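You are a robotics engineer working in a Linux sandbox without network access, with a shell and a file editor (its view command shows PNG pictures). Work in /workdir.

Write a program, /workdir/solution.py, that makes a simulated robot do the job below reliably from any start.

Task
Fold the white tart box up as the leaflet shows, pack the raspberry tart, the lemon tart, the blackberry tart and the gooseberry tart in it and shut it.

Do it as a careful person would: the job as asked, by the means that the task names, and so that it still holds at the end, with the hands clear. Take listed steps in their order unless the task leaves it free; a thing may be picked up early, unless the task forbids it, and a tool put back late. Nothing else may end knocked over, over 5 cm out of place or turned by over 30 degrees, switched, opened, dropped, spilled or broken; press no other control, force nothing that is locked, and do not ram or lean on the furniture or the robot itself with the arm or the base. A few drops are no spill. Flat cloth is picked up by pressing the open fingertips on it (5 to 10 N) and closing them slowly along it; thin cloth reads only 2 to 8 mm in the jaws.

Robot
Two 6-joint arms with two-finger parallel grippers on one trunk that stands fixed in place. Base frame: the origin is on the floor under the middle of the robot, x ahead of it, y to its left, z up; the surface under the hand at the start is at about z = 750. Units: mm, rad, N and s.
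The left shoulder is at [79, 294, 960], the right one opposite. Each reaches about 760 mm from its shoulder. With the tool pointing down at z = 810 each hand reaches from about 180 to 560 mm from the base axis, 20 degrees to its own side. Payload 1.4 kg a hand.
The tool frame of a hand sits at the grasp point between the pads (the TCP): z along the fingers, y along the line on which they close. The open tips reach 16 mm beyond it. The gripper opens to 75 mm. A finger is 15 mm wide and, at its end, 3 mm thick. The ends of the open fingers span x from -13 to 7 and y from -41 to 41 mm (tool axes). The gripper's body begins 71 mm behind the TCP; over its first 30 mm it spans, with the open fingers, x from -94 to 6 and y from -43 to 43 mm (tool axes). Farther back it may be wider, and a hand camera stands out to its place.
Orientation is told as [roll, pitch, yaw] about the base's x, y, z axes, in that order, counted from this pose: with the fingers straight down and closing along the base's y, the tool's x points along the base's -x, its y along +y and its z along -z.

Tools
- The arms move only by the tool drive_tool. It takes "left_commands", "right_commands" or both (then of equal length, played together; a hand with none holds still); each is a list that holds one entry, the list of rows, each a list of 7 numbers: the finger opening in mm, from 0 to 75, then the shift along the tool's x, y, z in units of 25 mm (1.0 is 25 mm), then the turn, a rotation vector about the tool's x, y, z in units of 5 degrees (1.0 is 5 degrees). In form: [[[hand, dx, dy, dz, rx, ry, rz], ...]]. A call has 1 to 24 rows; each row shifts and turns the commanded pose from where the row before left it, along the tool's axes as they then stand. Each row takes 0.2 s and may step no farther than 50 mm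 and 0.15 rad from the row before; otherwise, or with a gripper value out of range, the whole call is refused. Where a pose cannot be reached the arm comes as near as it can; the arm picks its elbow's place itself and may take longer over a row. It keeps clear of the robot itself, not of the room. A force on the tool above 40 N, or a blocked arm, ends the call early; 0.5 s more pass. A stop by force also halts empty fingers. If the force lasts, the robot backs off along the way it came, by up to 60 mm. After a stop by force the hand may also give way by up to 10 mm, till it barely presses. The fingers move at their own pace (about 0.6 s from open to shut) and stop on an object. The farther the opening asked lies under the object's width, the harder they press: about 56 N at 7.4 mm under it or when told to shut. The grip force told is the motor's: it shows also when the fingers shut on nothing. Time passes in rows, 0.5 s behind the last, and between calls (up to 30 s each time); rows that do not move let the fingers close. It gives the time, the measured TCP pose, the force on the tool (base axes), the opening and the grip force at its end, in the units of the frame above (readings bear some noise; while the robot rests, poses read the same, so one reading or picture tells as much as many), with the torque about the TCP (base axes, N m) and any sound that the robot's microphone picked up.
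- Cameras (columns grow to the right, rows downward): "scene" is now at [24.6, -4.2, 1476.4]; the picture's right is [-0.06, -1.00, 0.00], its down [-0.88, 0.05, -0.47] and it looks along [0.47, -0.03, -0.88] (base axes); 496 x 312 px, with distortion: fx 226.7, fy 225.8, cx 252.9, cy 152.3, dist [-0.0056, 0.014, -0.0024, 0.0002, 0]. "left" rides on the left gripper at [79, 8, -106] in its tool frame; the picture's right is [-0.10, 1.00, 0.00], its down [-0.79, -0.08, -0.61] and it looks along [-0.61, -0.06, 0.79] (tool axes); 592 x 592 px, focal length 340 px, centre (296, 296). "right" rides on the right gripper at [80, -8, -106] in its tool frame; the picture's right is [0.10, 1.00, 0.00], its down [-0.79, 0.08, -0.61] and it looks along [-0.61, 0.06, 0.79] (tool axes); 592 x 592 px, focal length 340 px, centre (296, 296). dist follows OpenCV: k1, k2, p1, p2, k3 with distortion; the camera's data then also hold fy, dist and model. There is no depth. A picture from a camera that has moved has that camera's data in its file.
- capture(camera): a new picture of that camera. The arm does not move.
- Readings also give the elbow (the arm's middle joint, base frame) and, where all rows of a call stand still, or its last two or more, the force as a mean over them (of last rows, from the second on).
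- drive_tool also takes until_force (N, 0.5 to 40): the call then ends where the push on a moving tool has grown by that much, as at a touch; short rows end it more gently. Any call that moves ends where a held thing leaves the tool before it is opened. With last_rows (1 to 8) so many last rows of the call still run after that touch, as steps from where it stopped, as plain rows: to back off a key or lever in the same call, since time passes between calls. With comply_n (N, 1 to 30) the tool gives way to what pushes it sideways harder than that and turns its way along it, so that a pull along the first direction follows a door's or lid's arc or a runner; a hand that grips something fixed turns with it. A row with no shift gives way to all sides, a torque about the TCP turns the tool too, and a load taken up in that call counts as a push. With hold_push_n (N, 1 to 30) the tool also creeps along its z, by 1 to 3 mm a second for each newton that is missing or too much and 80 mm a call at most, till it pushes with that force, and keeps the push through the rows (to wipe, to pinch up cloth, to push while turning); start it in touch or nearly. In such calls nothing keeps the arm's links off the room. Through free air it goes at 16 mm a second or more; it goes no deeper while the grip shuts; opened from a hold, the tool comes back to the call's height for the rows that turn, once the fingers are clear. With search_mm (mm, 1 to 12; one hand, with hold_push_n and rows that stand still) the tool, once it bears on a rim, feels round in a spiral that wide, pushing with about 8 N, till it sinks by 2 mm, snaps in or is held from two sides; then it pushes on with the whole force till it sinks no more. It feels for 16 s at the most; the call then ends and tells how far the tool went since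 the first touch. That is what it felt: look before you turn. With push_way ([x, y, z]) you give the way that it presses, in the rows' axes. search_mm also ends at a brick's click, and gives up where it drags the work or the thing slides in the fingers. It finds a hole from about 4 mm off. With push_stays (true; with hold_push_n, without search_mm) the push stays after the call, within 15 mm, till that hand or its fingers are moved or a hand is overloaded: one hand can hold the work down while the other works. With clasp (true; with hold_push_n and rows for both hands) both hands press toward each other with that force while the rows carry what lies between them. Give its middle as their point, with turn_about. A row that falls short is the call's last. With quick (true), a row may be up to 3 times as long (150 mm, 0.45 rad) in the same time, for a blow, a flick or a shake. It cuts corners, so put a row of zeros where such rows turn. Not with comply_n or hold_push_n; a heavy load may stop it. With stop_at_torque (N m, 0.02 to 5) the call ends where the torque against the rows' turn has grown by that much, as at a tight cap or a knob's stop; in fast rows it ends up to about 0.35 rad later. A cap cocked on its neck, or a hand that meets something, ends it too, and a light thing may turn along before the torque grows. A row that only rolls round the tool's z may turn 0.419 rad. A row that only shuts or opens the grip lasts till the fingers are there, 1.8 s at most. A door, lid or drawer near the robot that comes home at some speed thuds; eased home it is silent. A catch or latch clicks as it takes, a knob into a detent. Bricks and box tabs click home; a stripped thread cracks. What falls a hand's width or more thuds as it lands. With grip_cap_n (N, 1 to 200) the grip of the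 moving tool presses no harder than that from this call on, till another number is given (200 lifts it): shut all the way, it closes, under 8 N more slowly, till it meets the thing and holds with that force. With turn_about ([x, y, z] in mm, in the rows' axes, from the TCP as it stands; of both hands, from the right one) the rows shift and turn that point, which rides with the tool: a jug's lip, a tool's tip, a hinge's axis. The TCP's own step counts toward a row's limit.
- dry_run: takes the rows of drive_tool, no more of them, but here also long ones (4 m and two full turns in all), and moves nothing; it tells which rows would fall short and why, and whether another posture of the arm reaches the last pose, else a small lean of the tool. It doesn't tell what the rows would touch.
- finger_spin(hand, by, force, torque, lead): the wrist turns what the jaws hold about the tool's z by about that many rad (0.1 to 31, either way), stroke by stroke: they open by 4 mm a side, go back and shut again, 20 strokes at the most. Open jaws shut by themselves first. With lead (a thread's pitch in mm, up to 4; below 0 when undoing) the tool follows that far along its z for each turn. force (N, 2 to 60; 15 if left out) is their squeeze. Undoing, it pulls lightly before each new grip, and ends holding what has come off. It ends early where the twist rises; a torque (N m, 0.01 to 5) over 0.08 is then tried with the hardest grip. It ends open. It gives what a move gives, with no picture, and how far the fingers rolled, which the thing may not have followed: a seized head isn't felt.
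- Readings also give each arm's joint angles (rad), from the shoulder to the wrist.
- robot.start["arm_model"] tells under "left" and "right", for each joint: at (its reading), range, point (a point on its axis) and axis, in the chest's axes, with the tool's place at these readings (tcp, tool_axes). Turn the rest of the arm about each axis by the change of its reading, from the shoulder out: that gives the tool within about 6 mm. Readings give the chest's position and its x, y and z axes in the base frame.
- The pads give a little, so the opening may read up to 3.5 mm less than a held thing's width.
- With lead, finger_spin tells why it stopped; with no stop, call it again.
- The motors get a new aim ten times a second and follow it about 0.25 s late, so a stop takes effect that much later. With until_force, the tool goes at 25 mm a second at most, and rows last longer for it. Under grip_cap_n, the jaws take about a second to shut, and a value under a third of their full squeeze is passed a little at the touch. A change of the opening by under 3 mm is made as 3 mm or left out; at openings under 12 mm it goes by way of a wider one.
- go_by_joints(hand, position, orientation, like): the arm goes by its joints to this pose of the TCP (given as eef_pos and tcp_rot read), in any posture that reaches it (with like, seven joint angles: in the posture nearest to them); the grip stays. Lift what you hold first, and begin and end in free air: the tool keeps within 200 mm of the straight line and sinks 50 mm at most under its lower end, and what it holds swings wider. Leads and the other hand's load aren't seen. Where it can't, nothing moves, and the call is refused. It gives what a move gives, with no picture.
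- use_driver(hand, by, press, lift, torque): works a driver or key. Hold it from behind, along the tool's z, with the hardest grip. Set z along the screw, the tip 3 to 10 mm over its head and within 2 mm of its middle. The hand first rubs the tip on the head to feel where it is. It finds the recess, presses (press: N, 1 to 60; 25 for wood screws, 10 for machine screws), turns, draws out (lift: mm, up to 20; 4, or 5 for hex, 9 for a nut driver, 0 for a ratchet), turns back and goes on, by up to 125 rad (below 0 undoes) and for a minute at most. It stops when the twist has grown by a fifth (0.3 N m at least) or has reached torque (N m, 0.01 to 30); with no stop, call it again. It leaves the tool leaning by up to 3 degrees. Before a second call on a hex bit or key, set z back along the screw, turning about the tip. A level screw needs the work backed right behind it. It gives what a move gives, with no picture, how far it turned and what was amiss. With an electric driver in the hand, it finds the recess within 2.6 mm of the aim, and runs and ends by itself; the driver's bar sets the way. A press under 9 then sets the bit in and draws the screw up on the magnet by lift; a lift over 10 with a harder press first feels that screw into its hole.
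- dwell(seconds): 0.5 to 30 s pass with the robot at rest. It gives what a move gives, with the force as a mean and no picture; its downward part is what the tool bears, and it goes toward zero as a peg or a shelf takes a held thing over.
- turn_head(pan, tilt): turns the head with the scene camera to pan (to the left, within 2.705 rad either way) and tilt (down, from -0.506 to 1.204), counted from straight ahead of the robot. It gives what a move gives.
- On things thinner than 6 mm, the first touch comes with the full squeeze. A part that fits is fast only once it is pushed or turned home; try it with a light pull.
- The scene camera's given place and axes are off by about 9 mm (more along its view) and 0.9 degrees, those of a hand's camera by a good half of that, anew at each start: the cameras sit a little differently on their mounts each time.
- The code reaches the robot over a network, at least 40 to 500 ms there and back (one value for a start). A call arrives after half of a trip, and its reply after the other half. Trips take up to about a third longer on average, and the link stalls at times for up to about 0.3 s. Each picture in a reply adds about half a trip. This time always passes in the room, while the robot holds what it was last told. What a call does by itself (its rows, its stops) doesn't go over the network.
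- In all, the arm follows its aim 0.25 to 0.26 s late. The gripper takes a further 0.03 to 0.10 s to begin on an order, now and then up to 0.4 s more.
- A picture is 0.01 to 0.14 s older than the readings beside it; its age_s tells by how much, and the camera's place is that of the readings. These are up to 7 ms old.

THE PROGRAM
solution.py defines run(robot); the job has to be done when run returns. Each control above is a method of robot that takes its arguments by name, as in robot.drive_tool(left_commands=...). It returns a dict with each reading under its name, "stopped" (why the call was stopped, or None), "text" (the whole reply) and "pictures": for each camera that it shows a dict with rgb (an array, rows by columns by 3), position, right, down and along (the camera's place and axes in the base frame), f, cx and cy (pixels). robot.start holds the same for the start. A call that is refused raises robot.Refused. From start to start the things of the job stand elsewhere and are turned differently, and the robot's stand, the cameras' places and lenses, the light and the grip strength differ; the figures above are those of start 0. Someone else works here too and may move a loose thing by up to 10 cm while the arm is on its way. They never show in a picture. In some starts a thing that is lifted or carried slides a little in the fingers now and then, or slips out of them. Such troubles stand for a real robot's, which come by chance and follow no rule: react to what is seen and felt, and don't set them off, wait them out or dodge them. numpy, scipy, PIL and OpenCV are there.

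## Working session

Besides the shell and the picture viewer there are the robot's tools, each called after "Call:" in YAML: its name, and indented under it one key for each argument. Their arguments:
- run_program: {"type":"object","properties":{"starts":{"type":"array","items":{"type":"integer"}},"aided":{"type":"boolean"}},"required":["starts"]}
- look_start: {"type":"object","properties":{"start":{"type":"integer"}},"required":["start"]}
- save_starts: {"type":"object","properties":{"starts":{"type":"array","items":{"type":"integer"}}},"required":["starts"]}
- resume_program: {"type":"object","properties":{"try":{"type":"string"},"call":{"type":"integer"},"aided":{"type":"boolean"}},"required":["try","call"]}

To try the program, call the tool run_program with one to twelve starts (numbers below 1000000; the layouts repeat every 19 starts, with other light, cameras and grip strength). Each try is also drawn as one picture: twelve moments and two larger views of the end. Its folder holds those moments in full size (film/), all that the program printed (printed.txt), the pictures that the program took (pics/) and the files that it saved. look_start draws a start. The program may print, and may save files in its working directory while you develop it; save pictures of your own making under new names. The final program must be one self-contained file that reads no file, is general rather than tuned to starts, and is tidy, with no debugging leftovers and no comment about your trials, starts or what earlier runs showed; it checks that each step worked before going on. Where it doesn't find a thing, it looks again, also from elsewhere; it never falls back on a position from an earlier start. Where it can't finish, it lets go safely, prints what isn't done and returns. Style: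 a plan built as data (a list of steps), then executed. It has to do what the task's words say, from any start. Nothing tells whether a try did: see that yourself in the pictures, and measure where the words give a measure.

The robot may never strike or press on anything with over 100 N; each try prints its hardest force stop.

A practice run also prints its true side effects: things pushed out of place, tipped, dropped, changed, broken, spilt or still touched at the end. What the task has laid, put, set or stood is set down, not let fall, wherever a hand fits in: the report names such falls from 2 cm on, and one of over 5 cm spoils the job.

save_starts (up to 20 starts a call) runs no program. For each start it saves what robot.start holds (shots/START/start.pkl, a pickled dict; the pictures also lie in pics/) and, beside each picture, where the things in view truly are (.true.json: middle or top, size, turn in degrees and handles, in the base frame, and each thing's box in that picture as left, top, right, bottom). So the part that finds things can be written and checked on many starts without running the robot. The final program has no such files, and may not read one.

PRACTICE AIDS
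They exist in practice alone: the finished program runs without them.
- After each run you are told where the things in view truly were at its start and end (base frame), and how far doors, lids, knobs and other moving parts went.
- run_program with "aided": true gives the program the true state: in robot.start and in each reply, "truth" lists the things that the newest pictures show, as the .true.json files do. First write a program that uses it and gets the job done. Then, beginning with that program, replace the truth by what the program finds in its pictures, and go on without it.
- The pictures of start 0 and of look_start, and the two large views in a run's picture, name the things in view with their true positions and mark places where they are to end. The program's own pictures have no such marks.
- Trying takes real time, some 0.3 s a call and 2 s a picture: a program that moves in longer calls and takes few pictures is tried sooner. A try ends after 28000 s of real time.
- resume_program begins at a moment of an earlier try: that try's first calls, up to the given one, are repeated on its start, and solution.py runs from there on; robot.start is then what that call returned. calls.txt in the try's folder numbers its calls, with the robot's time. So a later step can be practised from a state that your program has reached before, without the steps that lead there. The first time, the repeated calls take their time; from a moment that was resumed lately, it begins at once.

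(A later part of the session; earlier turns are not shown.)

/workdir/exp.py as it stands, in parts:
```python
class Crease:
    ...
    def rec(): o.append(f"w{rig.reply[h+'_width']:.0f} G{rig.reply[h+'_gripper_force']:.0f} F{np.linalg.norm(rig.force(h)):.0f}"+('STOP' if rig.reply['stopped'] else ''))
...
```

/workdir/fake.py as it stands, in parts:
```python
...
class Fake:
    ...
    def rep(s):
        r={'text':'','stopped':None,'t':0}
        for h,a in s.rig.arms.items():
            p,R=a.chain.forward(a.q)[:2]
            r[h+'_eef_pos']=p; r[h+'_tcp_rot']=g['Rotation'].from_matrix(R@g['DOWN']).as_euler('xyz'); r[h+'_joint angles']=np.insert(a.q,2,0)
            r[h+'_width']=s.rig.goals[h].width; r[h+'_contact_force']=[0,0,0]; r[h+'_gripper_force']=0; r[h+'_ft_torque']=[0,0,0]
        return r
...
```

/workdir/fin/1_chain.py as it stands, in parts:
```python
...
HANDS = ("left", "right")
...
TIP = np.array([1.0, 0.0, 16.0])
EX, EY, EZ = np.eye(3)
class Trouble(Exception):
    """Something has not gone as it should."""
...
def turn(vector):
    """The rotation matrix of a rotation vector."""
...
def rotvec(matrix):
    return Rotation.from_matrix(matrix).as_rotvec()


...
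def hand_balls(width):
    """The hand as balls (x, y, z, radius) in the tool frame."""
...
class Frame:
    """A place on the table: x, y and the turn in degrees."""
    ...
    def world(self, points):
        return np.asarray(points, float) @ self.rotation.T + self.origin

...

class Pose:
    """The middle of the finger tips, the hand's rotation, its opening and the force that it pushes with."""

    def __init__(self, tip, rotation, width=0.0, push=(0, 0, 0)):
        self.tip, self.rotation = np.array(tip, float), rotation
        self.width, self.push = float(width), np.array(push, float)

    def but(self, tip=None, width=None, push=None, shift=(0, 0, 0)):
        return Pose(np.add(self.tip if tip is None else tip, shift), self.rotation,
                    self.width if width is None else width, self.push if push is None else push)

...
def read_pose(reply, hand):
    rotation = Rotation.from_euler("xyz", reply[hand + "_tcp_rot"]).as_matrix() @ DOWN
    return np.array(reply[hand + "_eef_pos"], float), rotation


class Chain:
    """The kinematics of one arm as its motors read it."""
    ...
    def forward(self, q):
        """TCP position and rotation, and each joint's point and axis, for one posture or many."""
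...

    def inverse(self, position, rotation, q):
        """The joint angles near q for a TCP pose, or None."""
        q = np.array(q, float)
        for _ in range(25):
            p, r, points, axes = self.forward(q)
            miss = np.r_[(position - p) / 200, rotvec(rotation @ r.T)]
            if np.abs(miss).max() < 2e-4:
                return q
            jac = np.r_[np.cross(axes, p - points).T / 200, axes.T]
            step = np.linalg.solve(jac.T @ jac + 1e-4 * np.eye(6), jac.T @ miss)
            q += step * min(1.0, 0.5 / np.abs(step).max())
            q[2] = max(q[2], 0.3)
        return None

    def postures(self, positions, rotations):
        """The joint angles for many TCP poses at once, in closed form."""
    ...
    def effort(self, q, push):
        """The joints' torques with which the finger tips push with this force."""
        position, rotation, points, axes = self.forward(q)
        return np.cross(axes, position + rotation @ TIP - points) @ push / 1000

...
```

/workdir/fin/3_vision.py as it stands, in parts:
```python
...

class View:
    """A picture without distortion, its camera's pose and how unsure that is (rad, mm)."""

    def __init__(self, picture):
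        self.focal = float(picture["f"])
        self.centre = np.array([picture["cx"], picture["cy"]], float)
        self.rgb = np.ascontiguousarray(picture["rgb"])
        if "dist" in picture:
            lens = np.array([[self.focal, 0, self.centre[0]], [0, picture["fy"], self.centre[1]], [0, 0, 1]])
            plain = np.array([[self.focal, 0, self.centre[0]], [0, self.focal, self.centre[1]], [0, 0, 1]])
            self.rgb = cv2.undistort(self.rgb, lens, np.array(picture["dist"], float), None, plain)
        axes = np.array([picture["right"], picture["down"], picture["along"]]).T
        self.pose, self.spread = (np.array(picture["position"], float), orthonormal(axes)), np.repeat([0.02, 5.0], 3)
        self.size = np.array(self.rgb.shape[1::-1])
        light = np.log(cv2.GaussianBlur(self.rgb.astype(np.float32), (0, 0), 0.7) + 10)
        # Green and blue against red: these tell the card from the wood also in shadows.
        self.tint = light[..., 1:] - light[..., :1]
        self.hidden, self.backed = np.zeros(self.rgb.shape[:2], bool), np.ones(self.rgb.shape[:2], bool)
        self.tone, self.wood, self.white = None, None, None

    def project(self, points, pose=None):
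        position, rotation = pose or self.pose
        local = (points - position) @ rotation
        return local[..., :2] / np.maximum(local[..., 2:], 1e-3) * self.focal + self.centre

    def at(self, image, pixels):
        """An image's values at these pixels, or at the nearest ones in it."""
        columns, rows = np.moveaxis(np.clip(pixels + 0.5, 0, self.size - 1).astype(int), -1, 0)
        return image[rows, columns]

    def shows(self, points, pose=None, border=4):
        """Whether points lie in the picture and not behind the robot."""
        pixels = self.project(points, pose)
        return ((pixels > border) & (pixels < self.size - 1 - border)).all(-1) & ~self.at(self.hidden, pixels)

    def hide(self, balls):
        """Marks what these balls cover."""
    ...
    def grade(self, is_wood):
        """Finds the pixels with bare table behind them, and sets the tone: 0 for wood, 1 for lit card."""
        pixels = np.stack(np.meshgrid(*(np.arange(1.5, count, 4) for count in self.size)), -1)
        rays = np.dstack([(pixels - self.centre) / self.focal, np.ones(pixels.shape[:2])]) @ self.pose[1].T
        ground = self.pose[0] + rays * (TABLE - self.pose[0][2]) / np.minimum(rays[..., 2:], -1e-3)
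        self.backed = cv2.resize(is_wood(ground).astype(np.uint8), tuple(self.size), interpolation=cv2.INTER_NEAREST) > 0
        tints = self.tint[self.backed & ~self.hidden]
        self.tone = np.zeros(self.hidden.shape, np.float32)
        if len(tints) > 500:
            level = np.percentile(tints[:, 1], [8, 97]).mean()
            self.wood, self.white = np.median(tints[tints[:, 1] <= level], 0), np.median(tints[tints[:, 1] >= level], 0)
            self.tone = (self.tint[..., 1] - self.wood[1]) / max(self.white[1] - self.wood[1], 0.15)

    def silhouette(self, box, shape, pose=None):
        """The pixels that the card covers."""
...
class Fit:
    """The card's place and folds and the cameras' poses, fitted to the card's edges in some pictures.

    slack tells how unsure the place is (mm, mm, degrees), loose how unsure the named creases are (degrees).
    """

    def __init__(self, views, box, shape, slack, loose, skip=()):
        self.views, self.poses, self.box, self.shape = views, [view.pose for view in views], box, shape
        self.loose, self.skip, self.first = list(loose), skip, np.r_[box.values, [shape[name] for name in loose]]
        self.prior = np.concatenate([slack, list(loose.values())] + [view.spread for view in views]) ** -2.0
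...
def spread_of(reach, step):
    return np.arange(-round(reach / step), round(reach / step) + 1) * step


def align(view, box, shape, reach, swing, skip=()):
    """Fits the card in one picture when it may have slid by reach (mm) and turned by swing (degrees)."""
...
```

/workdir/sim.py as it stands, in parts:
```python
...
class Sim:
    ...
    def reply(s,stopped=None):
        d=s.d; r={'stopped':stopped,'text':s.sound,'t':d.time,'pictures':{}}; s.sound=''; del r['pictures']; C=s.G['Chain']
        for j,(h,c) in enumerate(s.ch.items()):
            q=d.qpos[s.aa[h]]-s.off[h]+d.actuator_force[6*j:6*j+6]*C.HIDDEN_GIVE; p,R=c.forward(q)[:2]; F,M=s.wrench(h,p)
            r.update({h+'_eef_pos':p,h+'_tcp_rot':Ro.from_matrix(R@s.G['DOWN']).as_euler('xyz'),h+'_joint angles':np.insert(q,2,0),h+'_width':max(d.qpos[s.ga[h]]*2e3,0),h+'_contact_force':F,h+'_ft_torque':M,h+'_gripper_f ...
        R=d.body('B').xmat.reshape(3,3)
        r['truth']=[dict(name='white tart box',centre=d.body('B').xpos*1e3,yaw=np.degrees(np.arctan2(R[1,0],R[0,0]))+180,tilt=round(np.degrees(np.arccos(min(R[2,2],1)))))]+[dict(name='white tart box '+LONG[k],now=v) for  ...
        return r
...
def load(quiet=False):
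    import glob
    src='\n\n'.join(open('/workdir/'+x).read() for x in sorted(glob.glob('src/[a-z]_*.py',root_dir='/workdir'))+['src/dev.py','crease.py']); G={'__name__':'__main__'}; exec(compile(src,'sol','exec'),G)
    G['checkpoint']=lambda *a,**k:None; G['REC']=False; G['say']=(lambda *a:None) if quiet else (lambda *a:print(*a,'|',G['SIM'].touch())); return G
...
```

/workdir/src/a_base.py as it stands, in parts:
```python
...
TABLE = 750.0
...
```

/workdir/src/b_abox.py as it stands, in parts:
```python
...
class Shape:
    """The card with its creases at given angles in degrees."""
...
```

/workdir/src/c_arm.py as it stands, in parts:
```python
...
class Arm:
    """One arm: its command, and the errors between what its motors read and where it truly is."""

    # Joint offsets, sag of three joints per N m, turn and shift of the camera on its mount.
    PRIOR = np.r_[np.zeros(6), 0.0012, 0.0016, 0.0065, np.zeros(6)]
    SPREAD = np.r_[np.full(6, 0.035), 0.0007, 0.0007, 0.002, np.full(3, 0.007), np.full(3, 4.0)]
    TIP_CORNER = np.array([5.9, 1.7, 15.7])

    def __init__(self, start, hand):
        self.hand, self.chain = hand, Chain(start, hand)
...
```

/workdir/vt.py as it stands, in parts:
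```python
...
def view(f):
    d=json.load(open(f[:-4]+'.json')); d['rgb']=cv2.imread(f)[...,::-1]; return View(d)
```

View /workdir/v/a.png

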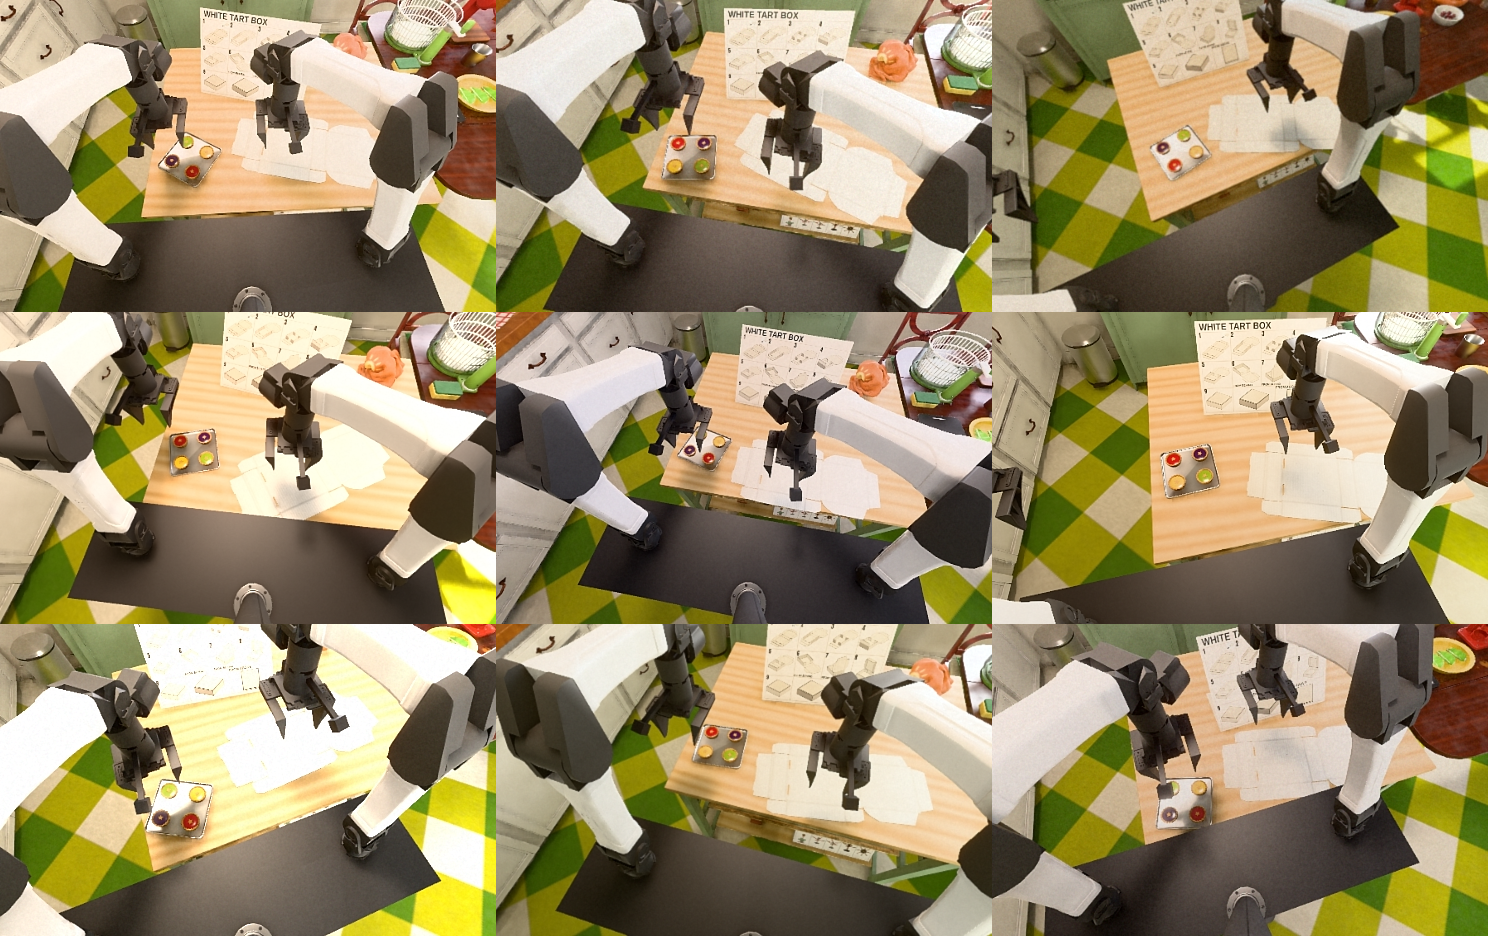

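```bash
cd /workdir && cat > fin/5_arm.py <<'E'
# ---------------------------------------------------------------- the arms


class Arm:
    """One arm: its command, and the errors between what its motors read and where it truly is."""

    # Joint offsets, sag of three joints per N m, turn and shift of the camera on its mount.
    PRIOR = np.r_[np.zeros(6), 0.0012, 0.0016, 0.0065, np.zeros(6)]
    SPREAD = np.r_[np.full(6, 0.035), 0.0007, 0.0007, 0.002, np.full(3, 0.007), np.full(3, 4.0)]
    TIP_CORNER = np.array([5.9, 1.7, 15.7])

    def __init__(self, start, hand):
        self.hand, self.chain, self.errors = hand, Chain(start, hand), self.PRIOR.copy()
        (position, rotation), (eye, axes) = read_pose(start, hand), View(start["pictures"][hand]).pose
        self.mount = rotation.T @ (eye - position), rotation.T @ axes
        self.sightings, self.tips = [], None
        self.offset, self.cap, self.holding, self.in_step = np.zeros(3), 200, False, True
        self.take_over(start, start[hand + "_width"])

    def take_over(self, reply, width):
        """Goes on from where the hand is."""
        self.q = self.sent = self.joints(reply)
        self.lead, self.trim, self.goal = np.zeros(6), np.zeros(3), self.pose_at(self.q, width)

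    def joints(self, reply):
        q = np.array(reply[self.hand + "_joint angles"])[Chain.JOINTS]
        exact = self.chain.inverse(*read_pose(reply, self.hand), q)
        return q if exact is None else exact

    def bend(self, weight, errors):
        return errors[:6] + np.r_[0, errors[6:9], 0, 0] * weight

    def true_pose(self, q):
        return self.chain.forward(q + self.bend(self.chain.weight(q), self.errors))[:2]

    def pose_at(self, q, width):
        position, rotation = self.true_pose(q)
        return Pose(WORLD.local(position + rotation @ TIP), rotation, width)

    def camera_on(self, position, rotation, errors):
        return position + rotation @ (self.mount[0] + errors[12:]), rotation @ self.mount[1] @ turn(errors[9:12])

    def solve(self, pose, q=None):
        """The motor angles (near q) that truly put the finger tips at this pose, or None."""
        position = WORLD.world(pose.tip) - pose.rotation @ TIP
        first = self.chain.postures(position, pose.rotation) if q is None else q + self.errors[:6]
        true = self.chain.inverse(position, pose.rotation, first)
        return None if true is None else true - self.bend(self.chain.weight(true - self.errors[:6]), self.errors)

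    def balls(self, q, width):
        """The hand, wrist and forearm (the last seven) as balls in the base frame, for one posture or many."""
        position, rotation, points, _ = self.chain.forward(q + self.errors[:6])
        hand = hand_balls(width)
        shares = np.linspace(0, 1, 7)[:, None]
        centres = np.concatenate([hand[:, :3] @ np.swapaxes(rotation, -1, -2) + position[..., None, :],
                                  points[..., 4:5, :], points[..., 3:5, :].mean(-2, keepdims=True),
                                  points[..., 2:3, :] * shares + points[..., 3:4, :] * (1 - shares)], -2)
        radii = np.broadcast_to(np.r_[hand[:, 3], np.full(9, 42.0)][:, None], centres.shape[:-1] + (1,))
        return np.concatenate([centres, radii], -1)

    def cover(self, q, width):
        """Balls that cover all of the arm in a picture."""
        points = self.chain.forward(q + self.errors[:6])[2]
        links = np.r_[np.linspace(points[1], points[2], 8), np.linspace(points[2], points[3], 10)]
        return np.r_[self.balls(q, width) + [0, 0, 0, 9], np.c_[links, np.r_[np.full(8, 70), np.linspace(75, 52, 10)]]]

    def rows_for(self, poses):
        """For each pose of the base frame the row of drive_tool and the arm's state after it."""
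        q, lead, sent, rows = self.q, self.lead, self.sent, []
        for pose in poses:
            before, q = q, self.solve(pose.but(shift=self.trim), q)
            if q is None:
                raise Trouble(f"the {self.hand} hand cannot reach far enough")
            lead = np.clip(lead + 2 * (q - before), -Chain.FRICTION, Chain.FRICTION)
            command = q + lead + self.chain.effort(q, pose.push) * (Chain.GIVE + Chain.HIDDEN_GIVE)
            command = np.clip(command, self.chain.limits[:, 0] + 0.035, self.chain.limits[:, 1] - 0.035)
            step = self.chain.step(sent, command)
            count = int(max(np.linalg.norm(step[:3]) / 46, np.linalg.norm(step[3:]) / 0.143)) + 1
            for part in np.linspace(sent, command, count + 1)[1:]:
                row = np.r_[np.clip(pose.width, 0, 75), self.chain.step(sent, part) / np.repeat([25, np.radians(5)], 3)]
                rows.append((row.tolist(), (q, lead, part, pose)))
                sent = part
        return rows

    def add_sighting(self, q, fit):
        covariance = fit.covariance[3:, 3:] + np.diag(np.repeat([0.003, 0.8], 3) ** 2)
        whiten = np.linalg.inv(np.linalg.cholesky(covariance))
        self.sightings.append((q, self.chain.weight(q), fit.box, *fit.poses[0], whiten))

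    def misfits(self, errors, box):
        """All sightings of the flat blank and of the finger tips against the model, in standard deviations."""
        parts = [(errors - self.PRIOR) / self.SPREAD]
        for q, weight, seen, eye, axes, whiten in self.sightings:
            position, rotation = self.camera_on(*self.chain.forward(q + self.bend(weight, errors))[:2], errors)
            rotation = seen.rotation @ box.rotation.T @ rotation
            parts.append(whiten @ np.r_[rotvec(rotation @ axes.T), seen.world(box.local(position)) - eye])
        if self.tips:
            lens, pixels, width = self.tips
            corners = np.array([(self.TIP_CORNER + EY * width / 2) * [1, side, 1] for side in (-1, 1)])
            parts.append((project(corners, self.camera_on(np.zeros(3), np.eye(3), errors), *lens) - pixels).ravel())
        return np.concatenate(parts)


def fit_errors(arms, guess):
    """Fits both arms' errors and the blank's place to all sightings; gives that place."""
    spread = np.array([10.0, 10.0, 1.7])

    def misfits(x):
        parts = [arm.misfits(errors, Frame(*x[30:])) for arm, errors in zip(arms, x[:30].reshape(2, -1))]
        return np.concatenate(parts + [(x[30:] - guess.values) / spread])

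    first = np.concatenate([arm.errors for arm in arms] + [guess.values])
    scale = np.r_[Arm.SPREAD, Arm.SPREAD, spread]
    x = least_squares(misfits, first, x_scale=scale, loss="soft_l1", f_scale=2.0, max_nfev=20).x
    for arm, errors in zip(arms, x[:30].reshape(2, -1)):
        arm.errors = errors
        arm.goal = arm.pose_at(arm.q, arm.goal.width)
    return Frame(*x[30:])


def body_gap(balls):
    """How far balls are from the robot's platform and from the arms' feet."""
    x, y, z, radius = np.moveaxis(balls, -1, 0)
    platform = np.hypot(np.maximum(x - 146, 0), np.maximum(z - 835, 0))
    foot = np.hypot(np.maximum(np.hypot(x - 60, np.abs(y) - 300) - 40, 0), np.maximum(z - 990, 0))
    return (np.minimum(platform, foot) - radius).min(-1)
E
python3 - <<'E'
import re
p='fin/1_chain.py'; s=open(p).read()
s=s.replace('''class Pose:
    """The middle''','''WORLD = Frame(0, 0, 0)


class Pose:
    """The middle''')
s=s.replace('''    def inverse(self, position''','''    def step(self, q, to):
        """The TCP's shift and turn from one posture to another, in the tool's axes."""
        (start, end), (axes, rotation) = self.forward(np.array([q, to]))[:2]
        return np.r_[(end - start) @ axes, rotvec(axes.T @ rotation)]

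    def inverse(self, position''')
open(p,'w').write(s)
p='fin/3_vision.py'; s=open(p).read()
s=s.replace('''class View:
''','''def project(points, pose, focal, centre):
    local = (points - pose[0]) @ pose[1]
    return local[..., :2] / np.maximum(local[..., 2:], 1e-3) * focal + centre


class View:
''')
s=s.replace('''        position, rotation = pose or self.pose
        local = (points - position) @ rotation
        return local[..., :2] / np.maximum(local[..., 2:], 1e-3) * self.focal + self.centre
''','''        return project(points, pose or self.pose, self.focal, self.centre)
''')
open(p,'w').write(s)
E
cat > ld.py <<'E'
import glob,pickle,json,time,sys
for f in sorted(glob.glob('/workdir/fin/[0-9]*.py')): exec(compile(open(f).read(),f,'exec'))
np.set_printoptions(linewidth=200,suppress=True,precision=1)
def start_of(s): return pickle.load(open(f'/workdir/shots/{s}/start.pkl','rb'))
def truth_of(s): return {t['name']:t for cam in ('right','left','scene') for t in json.load(open(f'/workdir/shots/{s}/pics/000_{cam}.true.json'))['things']}
def mont(t,n,f='/workdir/v/a.png'):
    t=t+[t[0]*0]*(-len(t)%n); cv2.imwrite(f,np.vstack([np.hstack(t[i:i+n]) for i in range(0,len(t),n)]))
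E
cat > u1.py <<'E'
exec(open('ld.py').read())
tiles=[]
for s in range(19):
    st=start_of(s); T=truth_of(s); v=View(st['pictures']['scene'])
    for h in HANDS:
        a=Arm(st,h); v.hide(a.cover(a.q,75))
    v.grade(lambda p:(p[...,0]>270)&(p[...,0]<520)&(abs(p[...,1]+100)<400))
    t=time.time(); f=align(v,Frame(390,-170,0),Shape({}),200,45); b=T['white tart box']
    print(s,'%.1fs'%(time.time()-t),f.shares.round(2),f.lengths,(f.box.values-[*b['centre'][:2],b['yaw']%360-180]),'wood %.2f %.2f white %.2f %.2f'%(*v.wood,*v.white),end=' ')
    for n in ('raspberry','lemon','blackberry','gooseberry'):
        c=np.array(T[n+' tart']['centre'])+[0,0,8]; px=v.project(c)
        if v.shows(c): print(n[0],'%.2f %.2f %d'%(*(v.at(v.tint,px)-v.white),v.at(v.rgb,px).max()),end=' ')
    print()
    im=v.rgb[...,::-1].copy(); im[v.hidden]//=2; tiles.append(im)
mont([tiles[i] for i in (0,6,8,11,15,18)],3)
E
python3 u1.py
```

```text
0 0.2s [1.] [688.] [-2.5  0.8 -0.4] wood -0.24 -0.57 white -0.08 -0.18 r -0.65 -1.12 197 l -0.18 -0.61 242 b -0.32 -0.41 151 
1 0.3s [1.] [692.] [22.9 14.2  0.7] wood -0.20 -0.48 white -0.05 -0.09 r -0.31 -0.66 132 l -0.16 -0.52 227 b -0.16 -0.41 155 g -0.14 -0.56 153 
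2 0.2s [1.] [760.] [-6.7 -4.9 -0.7] wood -0.28 -0.71 white -0.10 -0.22 r -0.87 -1.39 231 l -0.18 -0.90 255 b -0.66 -0.70 62 g 0.06 -1.50 119 
3 0.3s [0.7] [232.] [-109.6 -119.8   19.9] wood -0.21 -0.51 white -0.09 -0.20 r -1.23 -1.49 199 l -0.15 -1.21 229 b -0.35 -0.15 98 g 0.09 -0.74 140 
4 0.2s [1.] [784.] [-8.8 -7.8 -0.2] wood -0.23 -0.66 white -0.07 -0.19 r -1.18 -2.00 158 l -0.18 -1.17 221 b -0.63 -0.49 60 g 0.06 -1.40 137 
5 0.2s [0.9] [624.] [-3.2 -4.1 -0.9] wood -0.27 -0.59 white -0.12 -0.23 r -1.28 -1.63 200 l -0.14 -0.51 242 b -0.32 -0.28 165 g 0.04 -0.97 187 
6 0.3s [0.5] [476.] [-59.  274.7  24.3] wood -0.09 -1.42 white -0.10 -0.34 r -0.77 -1.01 210 l -0.12 -0.40 228 b -0.25 -0.15 170 g 0.06 -0.69 184 
7 0.2s [1.] [616.] [-15.7  -8.8  -0.3] wood -0.25 -0.66 white -0.10 -0.26 r -0.80 -1.35 154 l -0.16 -1.49 144 b -0.70 -0.46 63 g 0.04 -1.21 82 
8 0.2s [1.] [572.] [6.8 5.5 0.4] wood -0.16 -0.44 white -0.01 -0.13 r -1.04 -1.58 177 l -0.27 -1.37 251 b -0.37 -0.30 194 g -0.04 -0.74 225 
9 0.2s [1.] [680.] [1.3 5.4 0.5] wood -0.23 -0.60 white -0.08 -0.21 r -1.00 -1.34 219 l -0.16 -0.65 237 b -0.48 -0.23 103 g 0.06 -1.14 166 
10 0.2s [1.] [760.] [ 5.1  2.3 -1.6] wood -0.23 -0.55 white -0.08 -0.13 r -0.59 -0.89 161 l -0.11 -0.39 249 b -0.20 -0.27 189 
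11 0.3s [1.] [700.] [12.1  8.4 -0. ] wood -0.25 -0.74 white -0.12 -0.32 r -1.15 -1.27 200 l -0.08 -0.32 238 b -0.70 -0.06 84 g 0.12 -0.41 204 
12 0.2s [1.] [524.] [-23.1  -9.1  -0.1] wood -0.21 -0.58 white -0.10 -0.25 r -0.23 -0.29 233 b -0.21 -0.29 146 g -0.03 -0.44 120 
13 0.1s [1.] [640.] [ 6.9  5.2 -0.5] wood -0.22 -0.60 white -0.06 -0.16 r -1.39 -2.24 128 l -0.11 -0.71 247 b -0.61 -0.23 81 g 0.07 -0.68 188 
14 0.2s [1.] [704.] [-18.1 -10.9  -0.7] wood -0.18 -0.54 white -0.02 -0.09 r -0.47 -0.66 219 l -0.20 -1.24 189 g -0.04 -0.90 184 
15 0.2s [1.] [892.] [4.8 7.2 1. ] wood -0.10 -0.57 white -0.00 -0.05 r -0.66 -1.26 193 l -0.07 -0.81 252 b -0.28 -0.46 182 g -0.02 -0.89 228 
16 0.2s [1.] [480.] [-5.2  4.4 -0.2] wood -0.28 -0.66 white -0.16 -0.29 r -0.60 -0.91 252 l -0.14 -0.64 252 b -0.27 -0.23 198 g 0.03 -0.96 203 
17 0.2s [1.] [824.] [-6.1  0.3  0.9] wood -0.22 -0.75 white -0.06 -0.19 r -1.26 -1.80 189 l -0.17 -0.80 240 b -0.55 -0.31 81 g 0.09 -0.95 178 
18 0.3s [1.] [896.] [-4.5 -4.9 -0.8] wood -0.20 -0.45 white -0.08 -0.15 r -0.85 -1.11 120 l -0.16 -0.63 217 b -0.19 -0.26 154 
```

View /workdir/v/a.png

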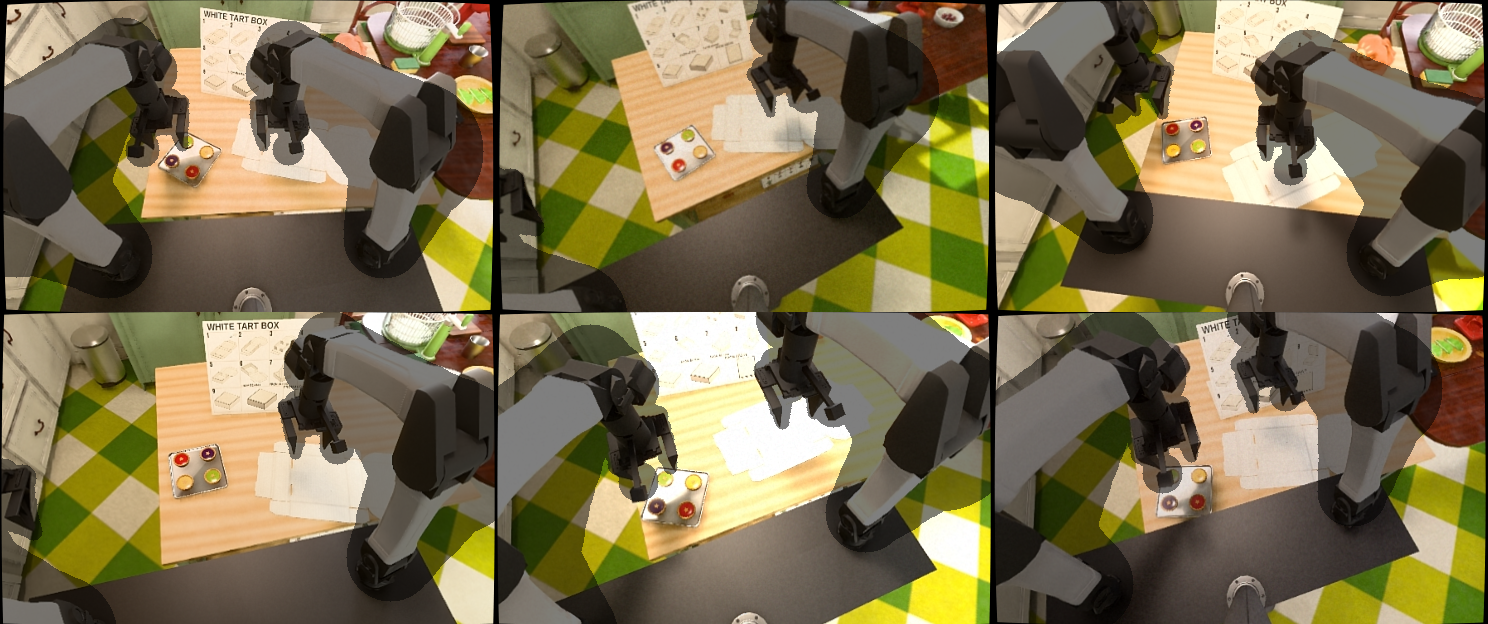

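```bash
cd /workdir && cat > fin/4_room.py <<'E'
def plan_grid(centre, reach, step, height):
    """A square of level points; the first index goes along x."""
    span = spread_of(reach, step)
    x, y = np.meshgrid(centre[0] + span, centre[1] + span, indexing="ij")
    return np.dstack([x, y, np.full(x.shape, float(height))])


def opened(mask, size):
    return cv2.morphologyEx(mask.astype(np.uint8), cv2.MORPH_OPEN, np.ones((size, size), np.uint8)) > 0


class Room:
    """A map of the table top and of what stands on it besides the box."""

    STEP = 5.0
    GROUND = plan_grid((400, -100), 750, STEP, TABLE)

    def __init__(self, view, box, shape, sheet):
        pixels, seen = view.project(self.GROUND), view.shows(self.GROUND, border=8)
        card = view.at(cv2.dilate(view.silhouette(box, shape).astype(np.uint8), np.ones((7, 7), np.uint8)), pixels) > 0
        green, blue = np.moveaxis(view.at(view.tint, pixels) - view.wood, -1, 0)
        contrast = view.white - view.wood
        wood = seen & (np.abs(green - blue * contrast[0] / contrast[1]) < 0.1) & (-0.45 < blue) & (blue < contrast[1] / 2)
        wood = opened(wood & ~view.at(view.dark, pixels) & (self.GROUND[..., 0] > 160), 5)
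        labels = cv2.connectedComponents(wood.astype(np.uint8))[1]
        near = wood & (np.linalg.norm(self.GROUND - box.origin, axis=-1) < 300)
        cells = np.argwhere(wood & np.isin(labels, np.nonzero(np.bincount(labels[near], minlength=1) > 80)[0]))
        if len(cells) < 1000:
            raise Trouble("the table cannot be made out")
        table = np.zeros(wood.shape, np.uint8)
        cv2.fillConvexPoly(table, np.round(cv2.boxPoints(cv2.minAreaRect(cells[:, ::-1].copy()))).astype(np.int32), 1)
        self.depth = (distance_transform_edt(table) - distance_transform_edt(1 - table)) * self.STEP
        things = opened(seen & ~wood & ~card & (self.depth > 12), 6)
        for _ in range(4):
            low = things & (np.linalg.norm(self.GROUND[..., :2] - sheet, axis=-1) < 145)
            sheet = self.GROUND[low][:, :2].mean(0) if low.any() else sheet
        self.sheet, self.bare = sheet, (self.depth > 0) & ~things
        self.obstacles = [(distance_transform_edt(~part) * self.STEP, TABLE + height)
                          for part, height in ((low, 25), (things & ~low, 280)) if part.any()]

    def read(self, chart, points):
        cells = np.clip((points[..., :2] - self.GROUND[0, 0, :2]) / self.STEP + 0.5, 0, len(chart) - 1).astype(int)
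        return chart[cells[..., 0], cells[..., 1]]

    def is_wood(self, points):
        return self.read(self.bare, points)

    def gap(self, balls):
        """How far balls are from the things on the table."""
        gaps = np.full(balls.shape[:-1], 200.0)
        for chart, top in self.obstacles:
            gaps = np.minimum(gaps, np.hypot(self.read(chart, balls), np.maximum(balls[..., 2] - top, 0)) - balls[..., 3])
        return gaps.min(-1)


TART_RADIUS, TART_HEIGHT = 26.5, 19.0
# How much less green and blue than red each filling has, against the white card.
FILLINGS = {"raspberry": (-1.0, -1.4), "lemon": (-0.17, -0.8), "blackberry": (-0.5, -0.3), "gooseberry": (0.06, -0.95)}


def colour_miss(tint, name):
    """How far a tint is from a filling's, which may be paled by a gleam."""
    own = np.array(FILLINGS[name])
    return np.linalg.norm(tint - own * np.clip(tint @ own / (own @ own), 0.45, 1.5), axis=-1)


def find_discs(view, centre, reach, height):
    """Round coloured spots of a tart's size at this height, the clearest first, as (score, middle, tint)."""
    step = 2.0 if reach < 150 else 3.0
    points = plan_grid(centre, reach + 40, step, height)
    columns, rows = np.moveaxis(view.project(points).astype(np.float32), -1, 0)
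    tint, seen = cv2.remap(view.tint, columns, rows, cv2.INTER_LINEAR) - view.white, view.shows(points) * 1.0
    radius = np.linalg.norm(plan_grid((0, 0), 40, step, 0), axis=-1)

    def mean(image, inner, outer):
        ring = (inner <= radius) & (radius <= outer)
        return cv2.filter2D(image, -1, ring / ring.sum(), borderType=cv2.BORDER_REPLICATE)

    def seen_mean(image, inner, outer):
        return mean(image * seen, inner, outer) / np.maximum(mean(seen, inner, outer), 0.3)

    filling = np.dstack([seen_mean(tint[..., k], 0, 16) for k in (0, 1)])
    colour = np.minimum(np.linalg.norm(tint, axis=-1), 0.7)
    score = (seen_mean(colour, 0, 24) - seen_mean(colour, 30, 38)) * (mean(seen, 0, 24) > 0.85)
    score[np.linalg.norm(points[..., :2] - centre[:2], axis=-1) > reach] = 0
    discs = []
    while len(discs) < 8 and score.max() > 0.1:
        best = np.unravel_index(score.argmax(), score.shape)
        discs.append((score[best], points[best], filling[best]))
        score[np.linalg.norm(points - points[best], axis=-1) < 45] = 0
    return discs


def name_tarts(discs, names):
    """Shares the names out among the spots by colour; gives each tart's middle."""
    def worth(disc, name):
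        return min(disc[0], 0.3) - 0.7 * colour_miss(disc[2], name) if disc else 0.0

    best = max(permutations(discs + [None] * min(len(names), 2), len(names)), default=[],
               key=lambda chosen: sum(map(worth, chosen, names)))
    return {name: disc[1] for name, disc in zip(names, best) if disc}
E
python3 - <<'E'
p='fin/3_vision.py'; s=open(p).read()
s=s.replace('''        self.hidden, self.backed =''','''        bright = light.max(2)
        self.dark = cv2.dilate((bright < np.percentile(bright, 75) - 1.0).astype(np.uint8), np.ones((3, 3), np.uint8)) > 0
        self.hidden, self.backed =''')
s=s.replace("tints = self.tint[self.backed & ~self.hidden]","tints = self.tint[self.backed & ~self.hidden & ~self.dark & (self.tint[..., 1] > -1.1)]")
open(p,'w').write(s)
E
cat > u1.py <<'E'
exec(open('ld.py').read())
tiles=[]
for s in range(19):
    st=start_of(s); T=truth_of(s); v=View(st['pictures']['scene'])
    for h in HANDS:
        a=Arm(st,h); v.hide(a.cover(a.q,75))
    v.grade(lambda p:(p[...,0]>320)&(p[...,0]<560)&(abs(p[...,1]+180)<280))
    f=align(v,Frame(390,-170,0),Shape({}),200,45); b=T['white tart box']
    t=time.time(); D=find_discs(v,np.array([420,100]),330,771); N=name_tarts(D,list(FILLINGS))
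    print(s,'%.1fs'%(time.time()-t),f.shares.round(2),(f.box.values-[*b['centre'][:2],b['yaw']%360-180]),[round(d[0],2) for d in D],end=' ')
    for n in FILLINGS:
        c=np.array(T[n+' tart']['centre']); print(n[0],'%.0f'%np.linalg.norm((N[n]-c)[:2]) if n in N else '-','' if v.shows(c) else 'H',end=' ')
    print()
    R=Room(v,f.box,Shape({}),np.mean(list(N.values()),0)[:2])
    im=v.at(v.rgb,v.project(R.GROUND))[...,::-1].copy(); im[~v.shows(R.GROUND)]//=3
    im[abs(R.depth)<6]=(255,0,0)
    for (c,top),col in zip(R.obstacles,((0,200,0),(0,0,255))): im[(c>0)&(c<8)]=col
    tiles.append(im[::-1,::-1][20:220,20:280].copy())
mont(tiles,5)
E
python3 u1.py
```

```text
0 0.2s [1.] [ 1.8  0.9 -0.2] [np.float64(0.44), np.float64(0.42), np.float64(0.39), np.float64(0.2), np.float64(0.2), np.float64(0.2), np.float64(0.17), np.float64(0.16)] r 4  l 1  b 4  g 340 H 
1 0.2s [1.] [23.  14.2  0.6] [np.float64(0.49), np.float64(0.44), np.float64(0.42), np.float64(0.34), np.float64(0.24), np.float64(0.2), np.float64(0.2), np.float64(0.18)] r 23  l 23  b 23  g 21  
2 0.2s [1.] [-6.2 -5.2 -0.7] [np.float64(0.38), np.float64(0.38), np.float64(0.37), np.float64(0.27), np.float64(0.25), np.float64(0.21), np.float64(0.17), np.float64(0.17)] r 10  l 12  b 4  g 12  
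3 0.2s [0.9] [-108.6 -122.1   19.6] [np.float64(0.5), np.float64(0.46), np.float64(0.32), np.float64(0.27), np.float64(0.23), np.float64(0.2), np.float64(0.2), np.float64(0.19)] r 8  l 9  b 4  g 13  
4 0.2s [1.] [-7.8 -8.1 -0.2] [np.float64(0.41), np.float64(0.36), np.float64(0.32), np.float64(0.27), np.float64(0.22), np.float64(0.2), np.float64(0.2), np.float64(0.18)] r 17  l 19  b 3  g 16  
5 0.2s [1.] [-1.1 -4.1 -0.7] [np.float64(0.45), np.float64(0.39), np.float64(0.29), np.float64(0.26), np.float64(0.25), np.float64(0.22), np.float64(0.21), np.float64(0.2)] r 5  l 5  b 16  g 7  
6 0.2s [1.] [ 9.2 -3.4  0.3] [np.float64(0.58), np.float64(0.49), np.float64(0.43), np.float64(0.33), np.float64(0.23), np.float64(0.22), np.float64(0.21), np.float64(0.2)] r 5  l 3  b 4  g 4  
7 0.2s [1.] [-14.7  -8.8  -0.2] [np.float64(0.5), np.float64(0.46), np.float64(0.41), np.float64(0.38), np.float64(0.33), np.float64(0.23), np.float64(0.22), np.float64(0.19)] r 19  l 318  b 16  g 21  
8 0.2s [1.] [8.9 5.3 0.7] [np.float64(0.32), np.float64(0.3), np.float64(0.28), np.float64(0.27), np.float64(0.22), np.float64(0.17), np.float64(0.15), np.float64(0.15)] r 4  l 3  b 5  g 9  
9 0.2s [1.] [1.7 5.7 0.5] [np.float64(0.48), np.float64(0.47), np.float64(0.45), np.float64(0.31), np.float64(0.24), np.float64(0.23), np.float64(0.22), np.float64(0.19)] r 5  l 7  b 6  g 5  
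10 0.2s [0.9] [-6.9  4.3 -7.8] [np.float64(0.44), np.float64(0.39), np.float64(0.34), np.float64(0.3), np.float64(0.29), np.float64(0.25), np.float64(0.23), np.float64(0.22)] r 20  l 17  b 20  g 506 H 
11 0.2s [1.] [12.7  8.8  0.1] [np.float64(0.56), np.float64(0.44), np.float64(0.39), np.float64(0.38), np.float64(0.2), np.float64(0.2), np.float64(0.19), np.float64(0.17)] r 11  l 11  b 8  g 12  
12 0.2s [1.] [-20.3  -9.4   0.1] [np.float64(0.47), np.float64(0.38), np.float64(0.26), np.float64(0.2), np.float64(0.19), np.float64(0.17), np.float64(0.16), np.float64(0.15)] r 26  l 407 H b 24  g 25  
13 0.2s [1.] [11.8  4.1 -0.8] [np.float64(0.43), np.float64(0.41), np.float64(0.41), np.float64(0.32), np.float64(0.19), np.float64(0.19), np.float64(0.16), np.float64(0.16)] r 14  l 13  b 13  g 13  
14 0.2s [1.] [-16.8 -10.9  -0.7] [np.float64(0.59), np.float64(0.49), np.float64(0.47), np.float64(0.31), np.float64(0.26), np.float64(0.25), np.float64(0.21), np.float64(0.2)] r 20  l 270  b 51 H g 20  
15 0.2s [1.] [10.8  7.3  1.1] [np.float64(0.56), np.float64(0.51), np.float64(0.38), np.float64(0.34), np.float64(0.19), np.float64(0.17), np.float64(0.15), np.float64(0.15)] r 6  l 10  b 10  g 7  
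16 0.2s [1.] [-4.3  4.1 -0.2] [np.float64(0.52), np.float64(0.41), np.float64(0.36), np.float64(0.34), np.float64(0.19), np.float64(0.19), np.float64(0.18), np.float64(0.16)] r 5  l 5  b 10  g 5  
17 0.2s [1.] [-3.1 -0.6  0.5] [np.float64(0.41), np.float64(0.36), np.float64(0.32), np.float64(0.3), np.float64(0.29), np.float64(0.28), np.float64(0.25), np.float64(0.25)] r 9  l 7  b 4  g 19  
18 0.2s [1.] [-3.8 -4.5 -0.8] [np.float64(0.58), np.float64(0.51), np.float64(0.24), np.float64(0.23), np.float64(0.23), np.float64(0.22), np.float64(0.22), np.float64(0.19)] r 9  l 15  b -  g 183 H 
```

View /workdir/v/a.png

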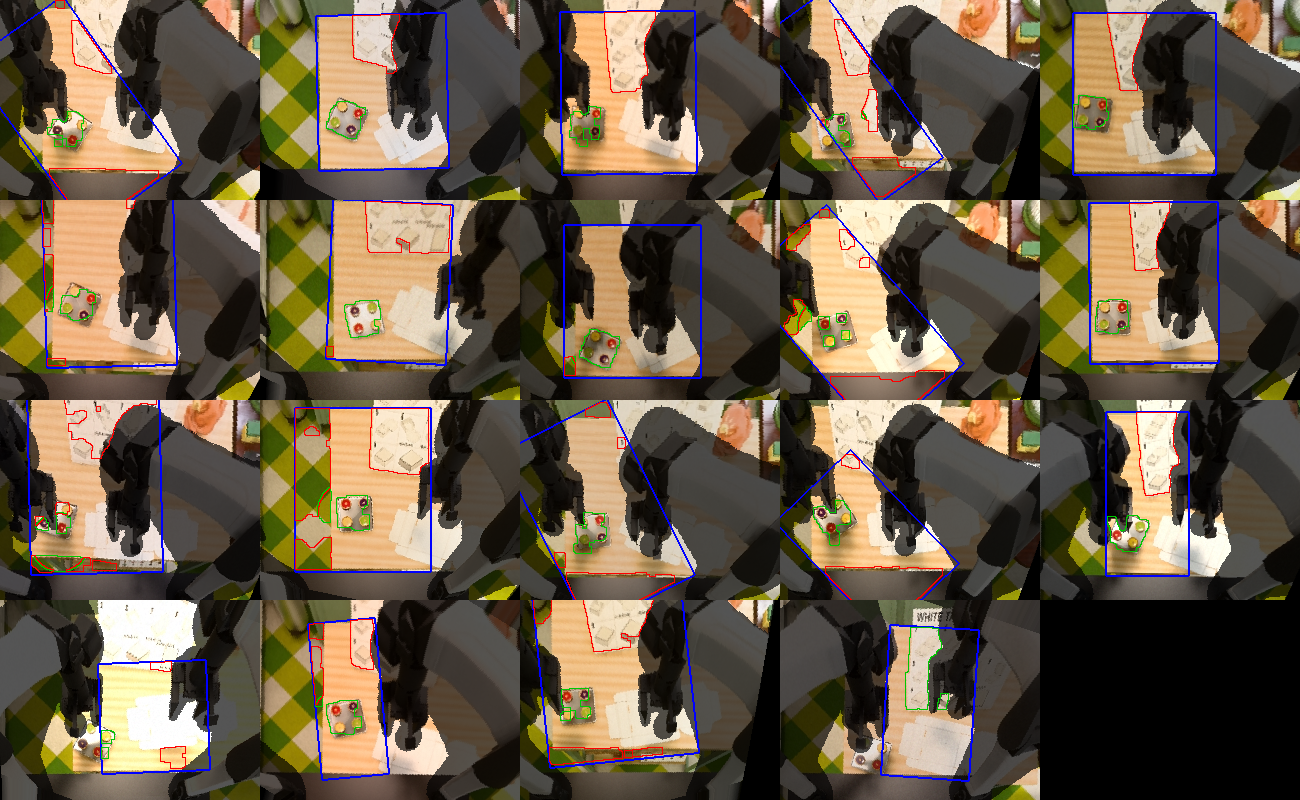

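```bash
cd /workdir && ls runs/082_start14/pics | head -20 | tr '\n' ' '; tail -5 runs/082_start14/calls.txt | cut -c1-200; python3 - <<'E'
import pickle,glob,collections
S=collections.Counter()
for p in sorted(glob.glob('runs/*/rec.pkl')):
    f=open(p,'rb')
    while True:
        try: e=pickle.load(f)
        except Exception: break
        if e['r']['stopped']: S[e['r']['stopped'][:130]]+=1; last=e
for k,v in S.most_common(14): print(v,k)
print(last['r']['text'][:1500]); print(list(e['r'].keys()))
E
grep -h "out of reach" runs/*/log.txt | head -3 | cut -c1-600
```

```text
424_scene.json 424_scene.png 426_scene.json 426_scene.png 428_scene.json 428_scene.png 431_scene.json 431_scene.png 434_scene.json 434_scene.png 436_scene.json 436_scene.png 438_scene.json 438_scene.png 440_scene.json 440_scene.png 379 958.8 s capture
380 989.5 s dwell
381 989.6 s capture
382 1020.3 s dwell
383 1020.4 s capture
3 stopped in row 4 (left hand): the held thing left the tool; the commanded pose is now the measured one
2 stopped in row 5 (right hand): the force on the tool passed its limit at 47 N (the readings are from after the stop); the commande
2 stopped in row 3 (left hand): the force on the tool passed its limit at 45 N (the readings are from after the stop); the commanded
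2 stopped in row 7 (right hand): the force on the tool passed its limit at 40 N (the readings are from after the stop); the commande
2 stopped in row 6 (right hand): the force on the tool passed its limit at 40 N (the readings are from after the stop); the commande
2 stopped in row 4 (right hand): the force on the tool passed its limit at 40 N (the readings are from after the stop); the commande
2 stopped in row 24 (right hand): the force on the tool passed its limit at 40 N (the readings are from after the stop); the command
2 stopped in row 7 (left hand): the force on the tool passed its limit at 45 N (the readings are from after the stop); the commanded
2 stopped in row 7 (left hand): the held thing left the tool; the commanded pose is now the measured one
2 stopped in row 3 (right hand): the force on the tool passed its limit at 42 N (the readings are from after the stop); the commande
2 stopped in row 8 (right hand): the force on the tool passed its limit at 46 N (the readings are from after the stop); the commande
1 stopped in row 2 (right hand): the force on the tool passed its limit at 49 N (the readings are from after the stop); the commande
1 stopped in row 4 (right hand): the force on the tool passed its limit at 47 N (the readings are from after the stop); the commande
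1 stopped in row 4 (right hand): the force on the tool passed its limit at 58 N (the readings are from after the stop); the commande
t: 870.3
left_eef_pos: [413.4, -51.6, 837.5]
left_tcp_rot: [-0.452, 0.038, -0.01]
left_contact_force: [0.6, -1.2, 0.0]
left_ft_torque: [0.02, -0.03, 0.0]
left_width: 44.8
left_gripper_force: 0.1
left_joint angles: [0.606, 0.918, 0.0, 1.145, 0.843, 1.18, 0.649]
left_elbow: [248.9, 169.0, 1120.0]
right_eef_pos: [415.0, -237.9, 801.6]
right_tcp_rot: [0.012, -0.459, 1.557]
right_contact_force: [-0.5, 0.0, 0.6]
right_ft_torque: [0.02, -0.01, 0.02]
right_width: 50.2
right_gripper_force: 0.1
right_joint angles: [0.079, 0.513, 0.0, 1.916, 0.681, 1.114, -1.473]
right_elbow: [209.0, -287.8, 1189.9]
left joints allow a turn about the tool's z of: [2.793, -1.396]
chest position: [0.0, -0.0, 960.1]
chest axes: [[1.0, 0.0, 0.0], [0.0, 1.0, 0.0], [0.0, 0.0, 1.0]]
head pan, tilt: [0.007, 1.121]
stops so far: 1, the hardest at 40 N
stopped in row 4 (left hand): the held thing left the tool; the commanded pose is now the measured one
['stopped', 'text', 't', 'left_eef_pos', 'left_tcp_rot', 'left_contact_force', 'left_mean force', 'left_ft_torque', 'left_width', 'left_gripper_force', 'left_joint angles', 'left_elbow', 'right_eef_pos', 'right_tcp_rot', 'right_contact_force', 'right_mean force', 'right_ft_torque', 'right_width', 'right_gripper_force', 'right_joint angles', 'right_elbow', 'chest position', 'chest axes', 'head pan, tilt', 'stops so far', 'truth']
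#36 r g[-92,-20,6] e[-11.8,-1.9,0.7] w75 F[-6,-1,10] B445,-157,751,-14   right hand out of reach, approached as far as the arm can: row 5 (row 5: the arm would meet the other arm; short by 3.0 mm and 0.0 rad)
#38 r g[-93,-20,11] e[-11.2,-1.8,-4.5] w75 F[-6,-1,9] B445,-157,751,-14   right hand out of reach, approached as far as the arm can: row 2 (row 2: the arm would meet the other arm; short by 3.0 mm and 0.0 rad)
#42 r g[-81,-20,38] e[-23.1,-1.8,-31.4] w75 F[-5,1,8] B445,-157,751,-14   right hand out of reach, approached as far as the arm can: row 4 (row 4: the arm would meet the other arm; short by 3.0 mm and 0.0 rad)
```

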